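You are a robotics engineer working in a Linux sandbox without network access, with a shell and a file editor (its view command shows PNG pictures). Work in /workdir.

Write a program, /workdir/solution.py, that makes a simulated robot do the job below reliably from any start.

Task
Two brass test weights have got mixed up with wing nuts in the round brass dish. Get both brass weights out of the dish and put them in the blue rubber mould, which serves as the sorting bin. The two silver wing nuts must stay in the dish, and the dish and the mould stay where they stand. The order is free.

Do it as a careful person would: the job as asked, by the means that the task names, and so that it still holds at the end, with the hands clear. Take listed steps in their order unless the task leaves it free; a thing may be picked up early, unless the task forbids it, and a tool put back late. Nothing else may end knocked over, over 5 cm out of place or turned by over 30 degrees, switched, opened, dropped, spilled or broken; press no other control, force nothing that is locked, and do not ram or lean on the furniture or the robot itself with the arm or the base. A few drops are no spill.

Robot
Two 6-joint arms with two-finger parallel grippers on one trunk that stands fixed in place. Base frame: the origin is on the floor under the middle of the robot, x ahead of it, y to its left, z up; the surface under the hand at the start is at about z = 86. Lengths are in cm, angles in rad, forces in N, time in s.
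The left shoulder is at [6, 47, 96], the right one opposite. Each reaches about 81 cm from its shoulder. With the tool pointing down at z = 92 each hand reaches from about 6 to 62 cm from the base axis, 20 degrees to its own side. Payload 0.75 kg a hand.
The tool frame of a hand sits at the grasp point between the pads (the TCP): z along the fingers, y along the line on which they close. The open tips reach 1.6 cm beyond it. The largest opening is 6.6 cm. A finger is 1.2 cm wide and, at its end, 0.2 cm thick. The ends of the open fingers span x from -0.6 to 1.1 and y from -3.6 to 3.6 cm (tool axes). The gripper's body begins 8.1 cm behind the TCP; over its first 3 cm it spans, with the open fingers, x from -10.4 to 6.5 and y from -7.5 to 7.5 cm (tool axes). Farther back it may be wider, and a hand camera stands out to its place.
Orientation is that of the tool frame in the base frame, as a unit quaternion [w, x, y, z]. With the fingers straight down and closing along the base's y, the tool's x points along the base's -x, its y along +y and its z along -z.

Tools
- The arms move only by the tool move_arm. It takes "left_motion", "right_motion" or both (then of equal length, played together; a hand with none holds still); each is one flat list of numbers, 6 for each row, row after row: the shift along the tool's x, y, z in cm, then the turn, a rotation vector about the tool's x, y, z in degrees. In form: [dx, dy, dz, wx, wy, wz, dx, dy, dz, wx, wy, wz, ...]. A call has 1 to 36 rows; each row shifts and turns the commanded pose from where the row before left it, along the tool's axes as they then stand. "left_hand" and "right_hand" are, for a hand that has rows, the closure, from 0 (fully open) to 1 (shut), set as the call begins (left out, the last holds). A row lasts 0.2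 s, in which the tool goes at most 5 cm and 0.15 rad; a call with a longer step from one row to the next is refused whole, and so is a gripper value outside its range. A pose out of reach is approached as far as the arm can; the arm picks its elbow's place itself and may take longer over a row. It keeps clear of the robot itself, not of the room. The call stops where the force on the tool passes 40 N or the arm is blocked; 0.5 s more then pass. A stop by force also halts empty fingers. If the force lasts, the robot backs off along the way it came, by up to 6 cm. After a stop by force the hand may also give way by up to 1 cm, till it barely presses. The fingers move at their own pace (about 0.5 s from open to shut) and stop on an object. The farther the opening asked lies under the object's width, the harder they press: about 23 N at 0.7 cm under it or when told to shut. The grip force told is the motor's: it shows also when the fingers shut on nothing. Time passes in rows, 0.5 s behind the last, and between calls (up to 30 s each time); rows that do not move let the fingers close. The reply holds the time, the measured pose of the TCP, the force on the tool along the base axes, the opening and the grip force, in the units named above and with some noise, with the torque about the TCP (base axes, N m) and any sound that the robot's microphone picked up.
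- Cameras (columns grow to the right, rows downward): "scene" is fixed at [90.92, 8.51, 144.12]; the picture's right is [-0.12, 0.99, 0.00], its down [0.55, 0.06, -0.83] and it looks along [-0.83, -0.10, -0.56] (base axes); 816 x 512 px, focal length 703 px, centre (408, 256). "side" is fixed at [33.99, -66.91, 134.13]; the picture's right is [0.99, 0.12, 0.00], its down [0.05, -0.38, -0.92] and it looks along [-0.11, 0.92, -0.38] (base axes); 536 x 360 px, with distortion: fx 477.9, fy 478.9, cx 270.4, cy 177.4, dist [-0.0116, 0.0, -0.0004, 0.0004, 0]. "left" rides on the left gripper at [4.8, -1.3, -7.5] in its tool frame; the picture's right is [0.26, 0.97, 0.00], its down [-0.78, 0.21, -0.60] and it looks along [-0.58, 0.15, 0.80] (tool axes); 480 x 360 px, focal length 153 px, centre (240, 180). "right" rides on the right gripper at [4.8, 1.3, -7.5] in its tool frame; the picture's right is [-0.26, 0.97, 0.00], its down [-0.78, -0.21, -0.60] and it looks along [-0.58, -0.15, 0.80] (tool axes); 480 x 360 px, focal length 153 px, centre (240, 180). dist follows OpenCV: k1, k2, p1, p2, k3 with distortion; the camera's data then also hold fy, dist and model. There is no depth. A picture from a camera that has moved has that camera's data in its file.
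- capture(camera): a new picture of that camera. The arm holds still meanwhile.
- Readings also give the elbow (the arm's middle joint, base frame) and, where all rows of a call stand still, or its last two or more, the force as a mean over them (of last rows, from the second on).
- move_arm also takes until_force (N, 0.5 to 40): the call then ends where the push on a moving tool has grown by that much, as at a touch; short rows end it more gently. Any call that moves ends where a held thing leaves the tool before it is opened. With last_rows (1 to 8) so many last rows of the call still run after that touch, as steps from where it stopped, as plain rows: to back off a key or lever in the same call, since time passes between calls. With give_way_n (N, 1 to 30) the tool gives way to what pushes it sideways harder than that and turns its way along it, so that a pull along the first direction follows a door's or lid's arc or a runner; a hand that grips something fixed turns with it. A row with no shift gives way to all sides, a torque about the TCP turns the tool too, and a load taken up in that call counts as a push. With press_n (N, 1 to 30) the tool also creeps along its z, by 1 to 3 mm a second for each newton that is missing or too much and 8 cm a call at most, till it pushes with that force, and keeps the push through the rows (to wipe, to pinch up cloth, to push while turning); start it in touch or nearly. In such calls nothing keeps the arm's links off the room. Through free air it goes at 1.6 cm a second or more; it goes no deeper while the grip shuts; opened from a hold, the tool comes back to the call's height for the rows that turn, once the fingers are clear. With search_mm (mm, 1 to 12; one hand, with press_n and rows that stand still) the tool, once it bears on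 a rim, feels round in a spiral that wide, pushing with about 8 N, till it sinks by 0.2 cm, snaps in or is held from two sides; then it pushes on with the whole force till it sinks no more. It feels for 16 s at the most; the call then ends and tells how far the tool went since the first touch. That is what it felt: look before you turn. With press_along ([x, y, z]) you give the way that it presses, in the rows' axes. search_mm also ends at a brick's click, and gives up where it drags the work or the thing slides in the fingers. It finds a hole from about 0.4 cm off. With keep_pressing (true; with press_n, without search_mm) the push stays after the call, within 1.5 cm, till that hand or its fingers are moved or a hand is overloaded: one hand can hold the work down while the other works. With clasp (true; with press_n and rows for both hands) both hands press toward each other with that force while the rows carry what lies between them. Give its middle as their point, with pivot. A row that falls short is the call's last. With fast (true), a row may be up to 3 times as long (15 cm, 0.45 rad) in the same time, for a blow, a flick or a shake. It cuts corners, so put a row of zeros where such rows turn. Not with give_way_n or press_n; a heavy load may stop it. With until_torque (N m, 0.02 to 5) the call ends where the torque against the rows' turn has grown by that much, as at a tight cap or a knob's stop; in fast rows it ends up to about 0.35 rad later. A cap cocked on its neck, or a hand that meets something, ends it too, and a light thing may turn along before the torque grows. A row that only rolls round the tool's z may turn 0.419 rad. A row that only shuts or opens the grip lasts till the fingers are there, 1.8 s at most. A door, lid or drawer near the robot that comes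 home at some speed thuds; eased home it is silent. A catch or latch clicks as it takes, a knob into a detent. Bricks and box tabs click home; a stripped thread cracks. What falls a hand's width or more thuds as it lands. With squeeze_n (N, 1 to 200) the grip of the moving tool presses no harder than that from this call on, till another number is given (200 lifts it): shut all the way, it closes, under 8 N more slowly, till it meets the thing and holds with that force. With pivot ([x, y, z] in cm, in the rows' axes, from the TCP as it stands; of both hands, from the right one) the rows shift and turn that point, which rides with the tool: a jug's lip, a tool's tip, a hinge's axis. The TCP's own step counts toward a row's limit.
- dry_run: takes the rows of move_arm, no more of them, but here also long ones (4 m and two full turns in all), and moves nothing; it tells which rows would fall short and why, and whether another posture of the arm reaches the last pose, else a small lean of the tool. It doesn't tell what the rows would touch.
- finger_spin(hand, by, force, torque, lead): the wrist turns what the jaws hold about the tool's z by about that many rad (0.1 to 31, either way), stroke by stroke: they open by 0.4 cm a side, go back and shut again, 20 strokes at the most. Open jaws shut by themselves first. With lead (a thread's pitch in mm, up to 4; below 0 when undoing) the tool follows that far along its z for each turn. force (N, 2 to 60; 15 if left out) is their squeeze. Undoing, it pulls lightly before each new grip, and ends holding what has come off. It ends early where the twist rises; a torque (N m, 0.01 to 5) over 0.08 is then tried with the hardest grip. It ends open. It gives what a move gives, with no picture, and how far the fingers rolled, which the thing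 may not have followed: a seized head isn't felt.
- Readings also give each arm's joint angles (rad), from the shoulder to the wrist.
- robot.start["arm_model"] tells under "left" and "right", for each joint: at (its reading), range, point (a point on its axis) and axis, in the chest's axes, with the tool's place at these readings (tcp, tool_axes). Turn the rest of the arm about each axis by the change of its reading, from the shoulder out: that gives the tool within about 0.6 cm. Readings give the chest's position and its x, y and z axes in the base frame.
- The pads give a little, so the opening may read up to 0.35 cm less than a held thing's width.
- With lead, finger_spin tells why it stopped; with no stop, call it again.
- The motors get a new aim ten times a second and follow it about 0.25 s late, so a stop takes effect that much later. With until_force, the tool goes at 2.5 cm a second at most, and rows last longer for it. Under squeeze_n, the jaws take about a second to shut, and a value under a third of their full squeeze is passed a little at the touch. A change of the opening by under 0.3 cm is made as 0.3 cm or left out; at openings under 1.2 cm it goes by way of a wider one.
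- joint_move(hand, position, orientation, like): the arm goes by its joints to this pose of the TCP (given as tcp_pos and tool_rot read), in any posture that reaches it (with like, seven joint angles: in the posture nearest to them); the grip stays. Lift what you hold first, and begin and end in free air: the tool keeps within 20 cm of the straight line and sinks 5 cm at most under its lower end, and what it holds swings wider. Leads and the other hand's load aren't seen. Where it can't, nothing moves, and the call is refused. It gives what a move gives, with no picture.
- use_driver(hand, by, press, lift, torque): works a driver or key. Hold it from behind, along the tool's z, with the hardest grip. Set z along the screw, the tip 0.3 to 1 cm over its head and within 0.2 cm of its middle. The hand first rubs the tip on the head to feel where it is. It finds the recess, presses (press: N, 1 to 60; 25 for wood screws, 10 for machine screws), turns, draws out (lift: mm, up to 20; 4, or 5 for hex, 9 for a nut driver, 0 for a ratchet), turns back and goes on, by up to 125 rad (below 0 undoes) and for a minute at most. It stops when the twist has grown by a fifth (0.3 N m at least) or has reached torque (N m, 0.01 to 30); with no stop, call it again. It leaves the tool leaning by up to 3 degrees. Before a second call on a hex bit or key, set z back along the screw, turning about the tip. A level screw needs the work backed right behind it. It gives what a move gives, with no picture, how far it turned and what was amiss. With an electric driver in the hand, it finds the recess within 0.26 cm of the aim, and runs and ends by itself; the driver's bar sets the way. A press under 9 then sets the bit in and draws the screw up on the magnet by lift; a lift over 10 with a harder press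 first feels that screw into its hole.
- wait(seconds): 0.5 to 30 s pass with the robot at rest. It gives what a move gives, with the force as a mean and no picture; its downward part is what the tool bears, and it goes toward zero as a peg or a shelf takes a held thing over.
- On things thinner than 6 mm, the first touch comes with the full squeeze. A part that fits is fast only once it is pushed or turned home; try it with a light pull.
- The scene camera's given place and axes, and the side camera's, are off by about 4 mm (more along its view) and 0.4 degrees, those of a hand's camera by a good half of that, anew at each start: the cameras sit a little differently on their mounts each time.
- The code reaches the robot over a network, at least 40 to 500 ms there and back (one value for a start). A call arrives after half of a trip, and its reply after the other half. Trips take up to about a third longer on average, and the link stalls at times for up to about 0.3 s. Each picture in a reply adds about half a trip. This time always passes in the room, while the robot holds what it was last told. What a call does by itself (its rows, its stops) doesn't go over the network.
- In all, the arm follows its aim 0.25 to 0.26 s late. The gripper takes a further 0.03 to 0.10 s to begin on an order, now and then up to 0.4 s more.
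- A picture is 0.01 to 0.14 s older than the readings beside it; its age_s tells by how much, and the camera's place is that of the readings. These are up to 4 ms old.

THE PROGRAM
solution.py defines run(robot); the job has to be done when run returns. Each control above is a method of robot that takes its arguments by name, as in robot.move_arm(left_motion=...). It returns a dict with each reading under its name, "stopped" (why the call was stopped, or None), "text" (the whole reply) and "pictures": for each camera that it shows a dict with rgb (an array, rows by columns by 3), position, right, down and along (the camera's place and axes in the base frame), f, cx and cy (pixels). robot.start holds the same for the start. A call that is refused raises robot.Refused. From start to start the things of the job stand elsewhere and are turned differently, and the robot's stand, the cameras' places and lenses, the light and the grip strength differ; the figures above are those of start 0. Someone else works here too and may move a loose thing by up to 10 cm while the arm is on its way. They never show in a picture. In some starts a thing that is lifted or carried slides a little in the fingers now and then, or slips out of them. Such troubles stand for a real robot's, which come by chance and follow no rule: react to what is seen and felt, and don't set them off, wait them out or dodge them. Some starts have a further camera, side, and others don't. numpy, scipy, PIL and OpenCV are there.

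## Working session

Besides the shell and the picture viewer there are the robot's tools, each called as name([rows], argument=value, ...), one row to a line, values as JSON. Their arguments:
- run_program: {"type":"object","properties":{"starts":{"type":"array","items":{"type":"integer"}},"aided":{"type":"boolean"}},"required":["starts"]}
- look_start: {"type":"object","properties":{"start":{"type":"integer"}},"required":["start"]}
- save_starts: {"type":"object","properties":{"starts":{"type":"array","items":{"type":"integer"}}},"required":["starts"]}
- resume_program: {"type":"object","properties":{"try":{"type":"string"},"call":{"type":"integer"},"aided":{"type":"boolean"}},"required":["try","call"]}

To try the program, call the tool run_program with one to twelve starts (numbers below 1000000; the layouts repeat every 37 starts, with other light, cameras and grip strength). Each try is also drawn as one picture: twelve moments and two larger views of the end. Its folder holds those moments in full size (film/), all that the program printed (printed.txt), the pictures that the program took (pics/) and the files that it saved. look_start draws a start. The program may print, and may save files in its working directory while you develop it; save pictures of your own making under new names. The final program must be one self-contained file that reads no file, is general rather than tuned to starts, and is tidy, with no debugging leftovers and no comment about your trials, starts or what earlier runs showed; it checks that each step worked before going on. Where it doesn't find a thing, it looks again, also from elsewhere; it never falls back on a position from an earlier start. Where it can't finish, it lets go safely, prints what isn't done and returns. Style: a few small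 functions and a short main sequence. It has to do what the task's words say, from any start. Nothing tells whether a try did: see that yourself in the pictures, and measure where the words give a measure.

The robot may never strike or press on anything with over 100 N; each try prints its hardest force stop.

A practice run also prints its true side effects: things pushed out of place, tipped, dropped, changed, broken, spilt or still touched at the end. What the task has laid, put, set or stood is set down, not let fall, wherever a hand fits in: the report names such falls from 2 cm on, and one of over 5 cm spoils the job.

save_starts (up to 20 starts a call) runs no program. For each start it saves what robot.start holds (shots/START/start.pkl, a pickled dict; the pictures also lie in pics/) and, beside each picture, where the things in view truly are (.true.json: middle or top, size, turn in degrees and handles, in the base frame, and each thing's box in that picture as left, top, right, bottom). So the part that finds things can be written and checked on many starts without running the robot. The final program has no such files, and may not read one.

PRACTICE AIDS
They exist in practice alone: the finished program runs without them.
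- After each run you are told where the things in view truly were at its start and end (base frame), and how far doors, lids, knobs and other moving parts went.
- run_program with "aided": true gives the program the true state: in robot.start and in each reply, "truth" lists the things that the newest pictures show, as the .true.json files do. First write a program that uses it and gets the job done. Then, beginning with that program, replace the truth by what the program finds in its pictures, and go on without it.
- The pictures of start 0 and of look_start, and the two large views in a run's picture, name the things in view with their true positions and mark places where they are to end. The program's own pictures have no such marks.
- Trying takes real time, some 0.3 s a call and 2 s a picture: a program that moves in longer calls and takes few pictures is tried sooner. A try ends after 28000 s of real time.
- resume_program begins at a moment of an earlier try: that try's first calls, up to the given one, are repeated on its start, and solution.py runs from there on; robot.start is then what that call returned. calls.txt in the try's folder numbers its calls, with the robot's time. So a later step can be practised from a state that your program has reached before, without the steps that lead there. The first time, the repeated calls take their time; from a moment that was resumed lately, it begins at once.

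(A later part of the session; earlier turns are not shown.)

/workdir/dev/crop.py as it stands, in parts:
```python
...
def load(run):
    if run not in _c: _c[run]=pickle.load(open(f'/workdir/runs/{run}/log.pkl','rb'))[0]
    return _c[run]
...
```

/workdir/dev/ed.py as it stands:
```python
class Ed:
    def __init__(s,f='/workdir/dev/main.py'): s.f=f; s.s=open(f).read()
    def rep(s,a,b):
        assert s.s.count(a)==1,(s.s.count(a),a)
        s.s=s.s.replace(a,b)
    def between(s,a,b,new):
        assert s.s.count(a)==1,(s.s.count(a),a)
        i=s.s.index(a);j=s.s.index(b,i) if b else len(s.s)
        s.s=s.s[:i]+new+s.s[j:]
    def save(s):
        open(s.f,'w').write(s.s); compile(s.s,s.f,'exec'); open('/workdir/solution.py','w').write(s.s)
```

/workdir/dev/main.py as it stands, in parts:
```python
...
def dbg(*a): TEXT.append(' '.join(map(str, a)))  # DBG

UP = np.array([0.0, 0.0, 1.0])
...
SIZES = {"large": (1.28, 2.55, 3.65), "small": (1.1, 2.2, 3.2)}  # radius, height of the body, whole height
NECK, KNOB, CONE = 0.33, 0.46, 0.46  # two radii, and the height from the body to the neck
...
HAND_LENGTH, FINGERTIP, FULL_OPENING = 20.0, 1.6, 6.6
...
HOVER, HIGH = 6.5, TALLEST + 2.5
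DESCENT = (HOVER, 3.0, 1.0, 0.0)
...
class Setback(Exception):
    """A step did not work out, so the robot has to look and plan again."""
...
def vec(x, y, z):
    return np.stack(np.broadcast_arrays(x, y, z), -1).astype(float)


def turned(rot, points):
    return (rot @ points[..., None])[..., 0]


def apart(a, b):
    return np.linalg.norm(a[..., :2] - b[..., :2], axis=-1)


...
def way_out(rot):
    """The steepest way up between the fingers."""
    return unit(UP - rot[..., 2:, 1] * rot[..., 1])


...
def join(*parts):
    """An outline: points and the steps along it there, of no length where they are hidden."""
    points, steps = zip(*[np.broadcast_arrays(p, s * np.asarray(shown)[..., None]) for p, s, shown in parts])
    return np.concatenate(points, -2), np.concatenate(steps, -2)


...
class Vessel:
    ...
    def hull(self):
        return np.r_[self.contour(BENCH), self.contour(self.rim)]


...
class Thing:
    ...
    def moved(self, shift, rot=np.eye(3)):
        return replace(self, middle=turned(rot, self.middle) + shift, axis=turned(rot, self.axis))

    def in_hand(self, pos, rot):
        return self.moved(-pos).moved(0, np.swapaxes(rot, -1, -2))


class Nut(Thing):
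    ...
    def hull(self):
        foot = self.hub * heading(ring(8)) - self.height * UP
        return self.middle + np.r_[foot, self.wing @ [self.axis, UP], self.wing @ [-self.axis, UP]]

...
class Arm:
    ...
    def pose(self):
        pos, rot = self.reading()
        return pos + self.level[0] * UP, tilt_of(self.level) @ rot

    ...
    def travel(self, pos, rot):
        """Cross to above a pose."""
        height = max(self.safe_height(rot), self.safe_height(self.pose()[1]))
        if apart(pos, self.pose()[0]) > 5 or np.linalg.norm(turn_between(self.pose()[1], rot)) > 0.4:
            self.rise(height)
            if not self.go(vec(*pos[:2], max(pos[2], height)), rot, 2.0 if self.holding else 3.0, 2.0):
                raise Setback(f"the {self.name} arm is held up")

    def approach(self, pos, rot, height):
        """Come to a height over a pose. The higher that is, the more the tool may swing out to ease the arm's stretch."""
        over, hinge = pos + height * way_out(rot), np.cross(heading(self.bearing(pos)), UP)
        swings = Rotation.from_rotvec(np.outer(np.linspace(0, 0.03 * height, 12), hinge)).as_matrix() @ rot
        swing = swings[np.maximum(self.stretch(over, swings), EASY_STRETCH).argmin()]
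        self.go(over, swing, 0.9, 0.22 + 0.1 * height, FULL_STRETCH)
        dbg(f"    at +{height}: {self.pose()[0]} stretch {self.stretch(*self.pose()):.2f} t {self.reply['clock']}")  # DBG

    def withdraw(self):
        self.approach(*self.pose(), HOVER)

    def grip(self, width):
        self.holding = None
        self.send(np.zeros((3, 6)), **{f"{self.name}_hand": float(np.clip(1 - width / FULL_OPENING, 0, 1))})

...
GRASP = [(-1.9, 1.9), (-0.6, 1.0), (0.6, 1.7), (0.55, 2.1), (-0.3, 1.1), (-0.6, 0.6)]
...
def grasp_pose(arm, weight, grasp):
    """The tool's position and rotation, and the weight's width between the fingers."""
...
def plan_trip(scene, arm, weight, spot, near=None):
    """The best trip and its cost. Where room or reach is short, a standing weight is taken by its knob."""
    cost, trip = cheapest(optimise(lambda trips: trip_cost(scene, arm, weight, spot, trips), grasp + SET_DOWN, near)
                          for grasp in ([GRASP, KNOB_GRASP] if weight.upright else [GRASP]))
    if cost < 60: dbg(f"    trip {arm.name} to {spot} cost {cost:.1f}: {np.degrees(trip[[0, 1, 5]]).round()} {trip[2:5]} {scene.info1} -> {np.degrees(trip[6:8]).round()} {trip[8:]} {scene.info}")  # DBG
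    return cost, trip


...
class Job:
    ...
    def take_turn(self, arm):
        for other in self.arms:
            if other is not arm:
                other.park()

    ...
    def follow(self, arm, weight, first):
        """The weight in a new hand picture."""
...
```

```bash
cd /workdir; for s in 30 31 23; do echo == $s; grep "TRIP\|ROUTE\|miss \|gripped\|release\|STOP\|SETB\|inspect\|PINCH\|pinched" runs/022_start$s/dbg.txt | cut -c1-130; done
```

```text
== 30
  inspect dish [49.81 -9.66 86.4 ] right 0.0 missing ['large', 'small']
TRIP large [ 48.5  -11.73  87.68] [-0. -0.  1.]
    ROUTE right None [21.2, 10.4, 29.0, 10.6]
    miss [ 0.06 -0.05  0.06]
    gripped 0.88 span 0.92 held [0.95 0.07 3.33] [-0.22  0.   -0.98]
SETBACK HARNESS dropped it over the dish
  inspect None [ 44.66 -15.73  96.  ] right 0.0 missing ['large', 'small']
  inspect None [ 41.42 -20.41  87.28] right 0.0 missing ['large', 'small']
  inspect dish [50.66 -9.64 86.4 ] right 0.0 missing ['small']
TRIP large [ 41.17 -20.35  87.28] [-0.46 -0.89 -0.  ]
    ROUTE right [39.  0. 86.] [28.0, 10.9, 33.7, 9.8]
    miss [ 0.05  0.05 -0.12]
    gripped 2.5 span 2.68 held [0.32 0.02 0.72] [ 0.97  0.05 -0.22]
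SETBACK HARNESS dropped it over the dish
  inspect None [ 45.96 -16.5   95.71] right 0.0 missing ['large', 'small']
  inspect dish [50.73 -9.47 86.4 ] right 0.0 missing ['large']
TRIP small [ 45.62 -15.94  87.1 ] [0.46 0.89 0.  ]
    ROUTE right [39.  0. 86.] [53.8, 10.7, 61.5, 10.4]
    miss [ 0.17  0.11 -0.17]
    gripped 2.5 span 2.33 held [0.41 0.11 0.7 ] [ 0.98 -0.08 -0.16]
    release at [39.47  0.4  88.43] [-0.56 -0.82 -0.06] fall 1.29
  inspect None [39.47  0.4  88.43] right 0.0 missing ['small']
TRIP small [39.88  1.11 87.1 ] [0.53 0.85 0.  ]
    ROUTE left None [3.5, 11.8]
    miss [-0.27 -0.29 -0.42]
    gripped 2.48 span 2.30 held [0.55 0.09 0.44] [-0.88 -0.06  0.47]
    release at [52.79  6.28 88.6 ] [0.99 0.   0.11] fall 0.90
  inspect mould [51.9   5.19 86.5 ] left 0.0 missing []
TRIP large [53.74 -7.46 87.67] [-0. -0.  1.]
    ROUTE right None [17.3, 9.5]
SETBACK the large weight is no longer where it was
  inspect dish [50.18 -9.04 86.4 ] right -0.9 missing ['large']
TRIP large [53.66 -7.22 87.68] [-0.  0.  1.]
    ROUTE right None [18.5, 9.7]
SETBACK the large weight is no longer where it was
  inspect dish [50.15 -9.09 86.4 ] right 0.9 missing ['large']
  inspect mould [51.86  4.93 86.5 ] left 0.9 missing ['large']
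TRIP small [53.87 -6.57 87.47] [-0. -0.  1.]
    ROUTE right None [23.4, 10.7, 32.9, 14.5]
    miss [ 0.1   0.03 -0.36]
    gripped 0.0 span 0.92 held [ 1.15 -0.06  2.55] [-0.54 -0.01 -0.84]
SETBACK the grip missed the weight's body
  inspect dish [50.34 -8.94 86.4 ] right 0.0 missing ['small']
TRIP small [56.31 -8.75 87.49] [-0. -0.  1.]
    ROUTE right None [31.3, 10.0, 39.9, 13.0]
    miss [ 0.23 -0.14 -0.28]
    gripped 2.07 span 0.92 held [1.35 0.09 2.51] [-0.55 -0.   -0.83]
SETBACK the grip missed the weight's body
  inspect dish [50.41 -8.89 86.4 ] right -0.9 missing ['small']
TRIP small [56.02 -8.89 87.52] [-0. -0.  1.]
    ROUTE right None [28.9, 11.8, 37.5, 15.2]
    miss [-0.08  0.09  0.01]
    gripped 0.84 span 0.92 held [ 1.   -0.04  3.06] [-0.42 -0.02 -0.91]
    release at [52.38  2.73 88.26] [-0.11 -0.16  0.98] fall 0.48
  inspect mould [52.01  4.99 86.5 ] right 0.0 missing []
  inspect dish [50.8  -9.62 86.4 ] right 0.0 missing []
== 31
  inspect dish [ 33.57 -15.78  86.4 ] right 0.0 missing ['large', 'small']
TRIP large [ 30.19 -18.43  87.69] [0.   0.01 1.  ]
    ROUTE right None [12.2, 6.0]
    miss [ 0.02  0.04 -0.02]
    gripped 0.89 span 0.92 held [0.73 0.02 3.28] [-0.16  0.01 -0.99]
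SETBACK HARNESS dropped it over the dish
  inspect dish [ 33.63 -15.88  86.4 ] right 0.0 missing ['large', 'small']
TRIP large [ 30.59 -20.14  87.68] [-0.  0.  1.]
    ROUTE right None [13.5, 8.2]
SETBACK the large weight is no longer where it was
  inspect dish [ 33.54 -15.97  86.4 ] right -0.9 missing ['large', 'small']
TRIP small [ 35.94 -14.73  87.51] [-0. -0.  1.]
    ROUTE right None [15.8, 3.5]
    miss [ 0.06  0.06 -0.2 ]
    gripped 2.07 span 2.21 held [ 0.24 -0.04  1.08] [-0.44 -0.01 -0.9 ]
SETBACK HARNESS dropped it over the dish
  inspect dish [ 33.79 -15.96  86.4 ] right -0.9 missing ['large', 'small']
TRIP small [ 34.01 -12.09  87.51] [ 0. -0.  1.]
    ROUTE right None [25.4, 3.8]
    miss [ 0.09  0.27 -0.39]
    gripped 2.07 span 2.20 held [0.37 0.08 0.91] [-0.46  0.   -0.89]
    release at [46.71 -3.04 88.5 ] [ 0.03 -0.01  1.  ] fall 0.86
  inspect mould [45.46 -1.75 86.5 ] right 0.0 missing []
TRIP large [ 30.1  -16.63  87.68] [-0. -0.  1.]
    ROUTE right None [11.9, 5.4]
    miss [-0.04  0.02  0.05]
    gripped 2.48 span 2.55 held [ 0.37 -0.03  1.42] [-0.14  0.01 -0.99]
    release at [44.4  -2.84 88.16] [-0.05  0.12  0.99] fall 0.24
  inspect mould [45.88 -1.34 86.5 ] right 0.0 missing []
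  inspect mould [45.46 -1.52 86.5 ] right -0.9 missing ['large']
  inspect dish [ 32.85 -16.77  86.4 ] right -0.9 missing ['large']
  inspect dish [ 33.34 -15.74  86.4 ] right 0.0 missing []
== 23
  inspect dish [ 38.95 -15.17  86.4 ] right 0.0 missing ['large', 'small']
TRIP large [ 36.41 -16.77  87.67] [-0. -0.  1.]
    ROUTE right None [15.3, 6.9]
    miss [-0.05 -0.02  0.05]
    gripped 0.88 span 0.92 held [ 0.73 -0.01  3.35] [-0.17  0.01 -0.98]
SETBACK HARNESS dropped it over the dish
  inspect dish [ 38.84 -15.    86.4 ] right 0.0 missing ['large', 'small']
TRIP small [ 42.06 -13.64  87.51] [-0. -0.  1.]
    ROUTE right None [17.7, 2.1]
    miss [ 0.01  0.01 -0.19]
    gripped 2.09 span 2.20 held [ 0.14 -0.    0.99] [-0.39 -0.   -0.92]
    release at [49.12  1.96 88.04] [-0.01 -0.02  1.  ] fall 0.42
  inspect mould [48.18  0.24 86.5 ] right 0.0 missing []
TRIP large [ 35.16 -14.16  87.67] [-0.01 -0.    1.  ]
    ROUTE right None [20.8, 7.3]
SETBACK the large weight is no longer where it was
  inspect dish [ 38.92 -14.9   86.4 ] right -0.9 missing ['large']
TRIP large [ 36.53 -16.9   87.67] [-0.  0.  1.]
    ROUTE right None [14.4, 7.7]
    miss [-0.02 -0.1   0.11]
    gripped 2.49 span 2.58 held [0.41 0.04 1.27] [ 0.09  0.02 -1.  ]
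    release at [48.28 -1.72 88.45] [-0.38 -0.09  0.92] fall 0.29
  inspect mould [48.3   0.15 86.5 ] right 0.0 missing []
  inspect dish [ 38.84 -15.34  86.4 ] right 0.0 missing []
```

```bash
cd /workdir; cat > dev/idx.py <<'E'
import pickle,sys
L,M=pickle.load(open(f'/workdir/runs/{sys.argv[1]}/log.pkl','rb'))
print(' '.join(f"{i}:{e[0][0]}{e[2][0].upper()}{e[3][0][2]:.0f}/{e[4]:.1f}" for i,e in enumerate(L)))
E
for s in 23 31 36; do python3 dev/idx.py 022_start$s; done; grep -n "found\|SETB\|track\|inspect" runs/022_start23/dbg.txt | grep -v nut | sed -n 8,32p | cut -c1-150;  grep -n "found\|SETB\|track\|inspect" runs/022_start31/dbg.txt | grep -v nut | sed -n 8,18p | cut -c1-150; tail -32 runs/022_start31/dbg.txt | cut -c1-150
```

```text
0:dR99/6.6 1:dR96/3.7 2:dR94/2.3 3:dR92/2.3 4:dR91/2.3 5:dR99/6.6 6:dR95/3.8 7:dR92/3.8 8:dR90/3.8 9:dR88/3.8 10:mR95/2.1 11:mR92/2.1 12:mR90/2.1 13:mR99/6.6 14:dR96/3.7 15:dR99/6.6 16:dR96/3.9 17:dR92/3.9 18:dR90/3.9 19:dR89/3.9 20:mR96/2.5 21:mR93/2.5 22:mR91/2.5 23:mR99/6.6 24:dR99/6.6
0:dR99/6.6 1:dR95/4.0 2:dR94/2.6 3:dR92/2.6 4:dR91/2.6 5:dR99/6.6 6:dR98/2.5 7:dR94/2.5 8:dR99/6.5 9:dR95/3.7 10:dR92/3.7 11:dR90/3.7 12:dR89/3.7 13:dR99/6.6 14:dR95/3.8 15:dR92/3.8 16:dR90/3.8 17:dR89/3.8 18:mR95/2.1 19:mR91/2.1 20:mR89/2.1 21:mR99/6.6 22:dR95/3.7 23:dR92/3.7 24:dR90/3.7 25:dR89/3.7 26:mR96/2.5 27:mR93/2.5 28:mR90/2.5 29:mR99/6.6 30:mR99/6.6 31:dR99/6.6 32:dR99/6.6
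0:dR99/6.6 1:dR95/3.8 2:dR94/2.4 3:dR92/2.4 4:dR91/2.4 5:dR99/6.6 6:dR95/3.8 7:dR92/3.8 8:dR89/3.8 9:dR89/3.8 10:mR95/2.1 11:mR92/2.1 12:mR90/2.1 13:mR99/6.6 14:dR94/3.8 15:dR91/3.8 16:dR90/3.8 17:dR89/3.8 18:mR97/2.5 19:mR92/2.5 20:mR91/2.5 21:mR100/6.6 22:dR99/6.6 23:dR99/6.6 24:dR99/6.6 25:dR99/6.6 26:dR99/6.6
34:SETBACK HARNESS dropped it over the dish
37:  inspect dish [ 38.84 -15.    86.4 ] right 0.0 missing ['large', 'small']
41:      found [0.75, 0.38, 0.8, 0.52] small [ 42.06 -13.64  87.51] [-0. -0.  1.]
42:      found [0.75, 0.42] large [ 35.75 -14.15  87.67] [-0.01 -0.    1.  ]
52:      track small by [ 0.02  0.07 -0.02] axis [-0.01 -0.    1.  ] score 0.99
57:      track small by [-0.02  0.04 -0.02] axis [-0.02 -0.    1.  ] score 0.91
61:      track small by [ 0.01 -0.01 -0.12] axis [-0.03 -0.    1.  ] score 1.00
64:      track small by [-0.11 -0.02  0.1 ] axis [-0.04 -0.01  1.  ] score 1.07
73:      track small by [ 0.05  0.07 -0.01] axis [-0.13 -0.11  0.99] score 1.03
79:      track small by [-0.02 -0.03  0.05] axis [-0.05 -0.07  1.  ] score 0.83
85:      track small by [-0.05 -0.01  0.06] axis [-0.05 -0.03  1.  ] score 1.11
89:      track small by [-0.16 -0.03  0.09] axis [-0.01 -0.02  1.  ] score 1.05
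94:  inspect mould [48.18  0.24 86.5 ] right 0.0 missing []
96:      found [0.91, 0.46] small [49.43  1.9  87.6 ] [-0. -0.  1.]
105:      track large by [ 0.11  0.53 -0.11] axis [-0.01 -0.    1.  ] score 0.44
106:SETBACK the large weight is no longer where it was
109:  inspect dish [ 38.92 -14.9   86.4 ] right -0.9 missing ['large']
113:      found [0.76, 0.37] large [ 36.53 -16.9   87.67] [-0.  0.  1.]
122:      track large by [ 0.2   0.04 -0.1 ] axis [-0.01  0.    1.  ] score 0.78
127:      track large by [-0.04  0.04  0.11] axis [-0.01  0.    1.  ] score 0.69
131:      track large by [-0.01 -0.02  0.05] axis [-0.01  0.01  1.  ] score 0.95
135:      track large by [ 0.04  0.01 -0.14] axis [-0.02  0.01  1.  ] score 0.88
144:      track large by [ 0.15  0.15 -0.16] axis [-0.38 -0.21  0.9 ] score 0.76
150:      track large by [-0.23 -0.14  0.28] axis [-0.38 -0.16  0.91] score 0.98
156:      track large by [-0.08  0.06  0.02] axis [-0.35 -0.11  0.93] score 0.84
35:SETBACK HARNESS dropped it over the dish
38:  inspect dish [ 33.63 -15.88  86.4 ] right 0.0 missing ['large', 'small']
42:      found [0.91, 0.38, 0.84, 0.47] large [ 30.59 -20.14  87.68] [-0.  0.  1.]
43:      found [0.84, 0.47] small [ 35.92 -14.88  87.5 ] [-0.  0.  1.]
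52:      track large by [0.08 0.04 0.11] axis [-0.    0.01  1.  ] score 0.78
57:      track large by [-0.72  0.88  0.1 ] axis [-0.    0.01  1.  ] score 0.15
58:SETBACK the large weight is no longer where it was
61:  inspect dish [ 33.54 -15.97  86.4 ] right -0.9 missing ['large', 'small']
65:      found [0.83, 0.39, 0.86, 0.44] small [ 35.94 -14.73  87.51] [-0. -0.  1.]
66:      found [0.83, 0.39] large [ 30.51 -16.86  87.67] [-0.01 -0.    1.  ]
76:      track small by [ 0.07  0.07 -0.12] axis [-0.01  0.    1.  ] score 0.99
      err [-0.18 -0.24 -0.28]
      err [-0.07 -0.02 -0.27]
      err [-0.12  0.08 -0.04]
    at +0.0: [44.13 -2.59 90.07] stretch 59.23 t 177.5
      track large by [ 0.08 -0.08 -0.11] axis [0.04 0.15 0.99] score 0.49
    hold [-0.04 -0.17  1.94] [-0.07  0.1  -0.99] width 2.48
    release at [44.4  -2.84 88.16] [-0.05  0.12  0.99] fall 0.24
      err [0.05 0.11 0.19]
    at +6.5: [44.15 -2.45 96.54] stretch 57.28 t 181.8
  inspect mould [45.88 -1.34 86.5 ] right 0.0 missing []
      mould [45.46 -1.52  1.33] level 0.30 [ 0.6 -1. ] score 1.12
      found [0.72, 0.27, 0.8, 0.37] small [47.66 -2.4  87.62] [ 0. -0.  1.]
      found [0.52, 0.27] large [43.48 -1.96 87.77] [ 0. -0.  1.]
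  inspect mould [45.46 -1.52 86.5 ] right -0.9 missing ['large']
      mould [45.56 -1.94  1.32] level 0.62 [0.5 0.4] score 1.11
      found [0.55, 0.27, 0.69, 0.28] small [48.06 -3.34 87.62] [ 0. -0.  1.]
      found [0.35, 0.17] large [43.98 -2.72 87.76] [-0. -0.  1.]
  inspect dish [ 32.85 -16.77  86.4 ] right -0.9 missing ['large']
      dish [ 33.17 -16.38] level 0.09 [ 2.2 -2.1] score 1.09
      found [0.69, 0.69] one nut [ 30.97 -13.69  87.25] [-1.    0.09  0.  ]
      found [0.59] other nut [ 35.39 -19.09  87.25] [-1.    0.03 -0.  ]
      found [0.3, 0.35] large [ 33.1  -20.5   87.68] [0.19 0.98 0.  ]
      dish [ 33.32 -16.01] level 0.04 [-0.2  0. ] score 1.12
      mould [45.59 -0.76  1.34] level 0.43 [-0.  0.] score 0.99
      found [0.24, 0.34] large [ 34.96 -20.33  87.68] [-1.   -0.01  0.  ]
      found [0.3, 0.58] large [44.38 -1.82 87.78] [ 1.    0.05 -0.  ]
      dish [ 33.34 -15.74] level 0.13 [-0.  0.] score 1.04
      mould [45.78 -1.13  1.27] level -0.03 [-0.1  0. ] score 0.78
  inspect dish [ 33.34 -15.74  86.4 ] right 0.0 missing []
      dish [ 33.24 -16.14] level -0.08 [ 2.1 -3.3] score 1.06
      found [0.94, 0.94] one nut [ 30.97 -13.49  87.25] [ 1.   -0.07 -0.  ]
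      found [0.7] other nut [ 35.51 -18.93  87.25] [-1.    0.03  0.  ]
```

```bash
cd /workdir/dev; python3 - <<'E'
from ed import Ed
e=Ed()
e.rep('KNOB_GRASP = GRASP[:3] + [(-CONE, -CONE)] + GRASP[4:]','KNOB_GRASP = GRASP[:3] + [(-1, -1)] + GRASP[4:]  # a depth below zero stands for the knob')
e.rep('NECK, KNOB, CONE = 0.33, 0.46, 0.46  # two radii, and the height from the body to the neck','NECK, KNOB = 0.33, 0.46  # radii')
e.rep('(body + CONE, NECK)','(body + 0.46, NECK)')
e.between('    reach = rot[..., 1] @ (weight.hull()','def set_down_pose','''    _, body, height = SIZES[weight.name]
    if np.all(depth < 0):
        return weight.middle + (height - body / 2) * UP - turned(rot, vec(across, 0, FINGERTIP - 0.5)), rot, 2 * KNOB
    reach = rot[..., 1] @ (weight.hull() - weight.middle).T
    top, tips = body / 2 if weight.upright else 0.3, vec(across, -(reach.max(-1) + reach.min(-1)) / 2, FINGERTIP)
    return weight.middle + (top - depth)[..., None] * way_out(rot) - turned(rot, tips), rot, np.ptp(reach, axis=-1)


''')
e.between('    def pick(self','    def check_hold','''    def come_down(self, arm, weight, trip, spot):
        """Bring the open fingers round a weight in steps, with a look after each; give the weight and trip as they then are."""
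        arm.travel(*grasp_pose(arm, weight, trip)[:2])
        for height in DESCENT + (0.0,):
            pos, rot, span = grasp_pose(arm, weight, trip)
            if height > 1 and abs(arm.width - span - trip[2]) > 0.3:
                arm.grip(span + trip[2])
            if np.linalg.norm(arm.pose()[0] - pos) > 0.25:
                arm.approach(pos, rot, height)
                weight = self.follow(arm, weight, height == HOVER)
            if height == HOVER:
                trip = plan_trip(self.scene, arm, weight, spot, trip)[1]
        return weight, trip

    def pick(self, arm, weight, trip, spot):
        """Grip a weight and lift it."""
        self.take_turn(arm)
        self.clue = weight.middle
        self.scene.failed_grasps.append((weight.middle, grasp_pose(arm, weight, trip)[1]))
        weight, trip = self.come_down(arm, weight, trip, spot)
        pos, _, span = grasp_pose(arm, weight, trip)
        opening, miss, held = arm.width, arm.pose()[0] - pos, weight.in_hand(*arm.pose())
        dbg(f"    miss {miss}")  # DBG
        if apart(miss, np.zeros(2)) > 0.6 or miss[2] > max(trip[3] - 0.4, 0.35):
            raise Setback("the fingers did not get round the weight")
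        arm.grip(0)
        dbg(f"    gripped {arm.width} span {span:.2f} held {held.middle} {held.axis}")  # DBG
        if abs(arm.width - span + 0.1) > 0.5:
            arm.grip(opening)
            raise Setback("the grip missed the weight")
        del self.scene.weights[weight.name], self.scene.failed_grasps[-1]
        for name, (radius, _, _) in SIZES.items():  # the grip tells the two apart better than a picture does
            if abs(arm.width - 2 * radius + 0.1) < 0.1:
                held.name = name
                self.scene.weights.pop(name, None)
        arm.holding = held.moved(vec(0, -held.hull()[:, 1].max() / 2 - held.hull()[:, 1].min() / 2, 0))
        arm.withdraw()

''')
e.save()
E
python3 t8.py 32 | cut -c1-200
```

```text
32 large 13.2s
    trip right to None cost 13.7: [ 8. 30.  1.] [ 1.44 -1.    0.49] gap 0.55 tall 0.0 stretch 56.2 pos [58.61 -9.59 91.25] -> [-5. 43.] [ 1.2   0.77  1.13 -2.34] gap 0.65 tall 0.0 stretch 58.2 pos [50
    handover [39. -3. 86.] cost 0.2 room 8.5 gap 13.8
    trip left to None cost 1.6: [14. 14. -0.] [1.7 1.9 0.4] gap 3.45 tall 0.0 stretch 56.8 pos [39.01 -3.03 90.81] -> [92. 15.] [ 1.2   0.31 -0.35  2.04] gap 0.73 tall 0.0 stretch 51.5 pos [47.29 12.8
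    trip right to None cost 11.2: [-19.  42.  -2.] [1.62 1.22 0.46] gap 3.39 tall 0.0 stretch 42.8 pos [38.73 -3.28 90.75] -> [-6. 50.] [ 1.2   1.43  2.08 -0.15] gap 0.70 tall 0.0 stretch 58.0 pos [51
    trip right to [39. -3. 86.] cost 9.3: [ 8. 26.  0.] [ 1.49 -1.    0.44] gap 0.63 tall 0.0 stretch 57.6 pos [58.64 -9.56 91.23] -> [ 0. 23.] [ 1.2   0.33 -1.85 -4.08] gap 0.73 tall 0.0 stretch 49.2
    trip left to None cost 1.8: [-20.  16.   1.] [1.64 2.04 0.41] gap 3.45 tall 0.0 stretch 56.7 pos [39.03 -3.11 90.81] -> [91. 17.] [ 1.2   0.28 -0.27  1.94] gap 0.72 tall 0.0 stretch 56.5 pos [51.8
    trip right to None cost 11.4: [ 6. 38. -1.] [1.54 1.17 0.44] gap 3.39 tall 0.0 stretch 42.7 pos [38.75 -3.37 90.75] -> [-5. 49.] [ 1.2   1.45  1.96 -0.57] gap 0.70 tall 0.0 stretch 58.0 pos [51.29
    ROUTE right None [62.8, 13.7, 70.3, 17.1]
32 small 13.5s
    trip right to None cost 14.3: [-7. 41.  0.] [ 1.65 -1.    0.44] gap 0.58 tall 0.0 stretch 58.3 pos [62.95 -5.3  90.71] -> [-3. 48.] [ 1.2   0.93 -0.89  1.07] gap 0.69 tall 0.0 stretch 58.1 pos [48
    handover [39. -3. 86.] cost 0.2 room 8.5 gap 13.8
    trip left to None cost 2.0: [-18.  14.   1.] [1.67 1.52 0.44] gap 3.01 tall 0.0 stretch 56.8 pos [39.03 -3.04 90.36] -> [75.  9.] [ 1.05  0.21 -1.06  1.23] gap 0.72 tall 0.0 stretch 53.5 pos [49.0
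    trip right to None cost 13.0: [24. 40.  0.] [1.68 0.93 0.48] gap 2.93 tall 0.0 stretch 42.1 pos [38.67 -3.27 90.29] -> [-6. 49.] [ 1.2   1.52 -0.49  1.57] gap 0.68 tall 0.0 stretch 58.0 pos [48.04
    trip right to [39. -3. 86.] cost 10.0: [-14.  49.   2.] [1.08 1.73 0.36] gap 0.59 tall 0.0 stretch 58.3 pos [62.94 -5.31 90.7 ] -> [ 9. 45.] [ 1.2   0.33 -3.96  4.18] gap 0.72 tall 0.0 stretch 44.
    trip left to None cost 2.0: [-15.  15.   0.] [1.61 1.43 0.41] gap 3.00 tall 0.0 stretch 56.7 pos [39.03 -3.14 90.36] -> [91. 14.] [ 1.19  0.29 -0.31  2.42] gap 0.73 tall 0.0 stretch 53.2 pos [48.7
    trip right to None cost 12.9: [-16.  37.   1.] [1.6  1.03 0.5 ] gap 2.93 tall 0.0 stretch 42.1 pos [38.68 -3.38 90.29] -> [-6. 49.] [ 1.2   1.6  -0.26  1.37] gap 0.68 tall 0.0 stretch 58.0 pos [48
    ROUTE right None [79.8, 14.3, 86.6, 18.0]
```

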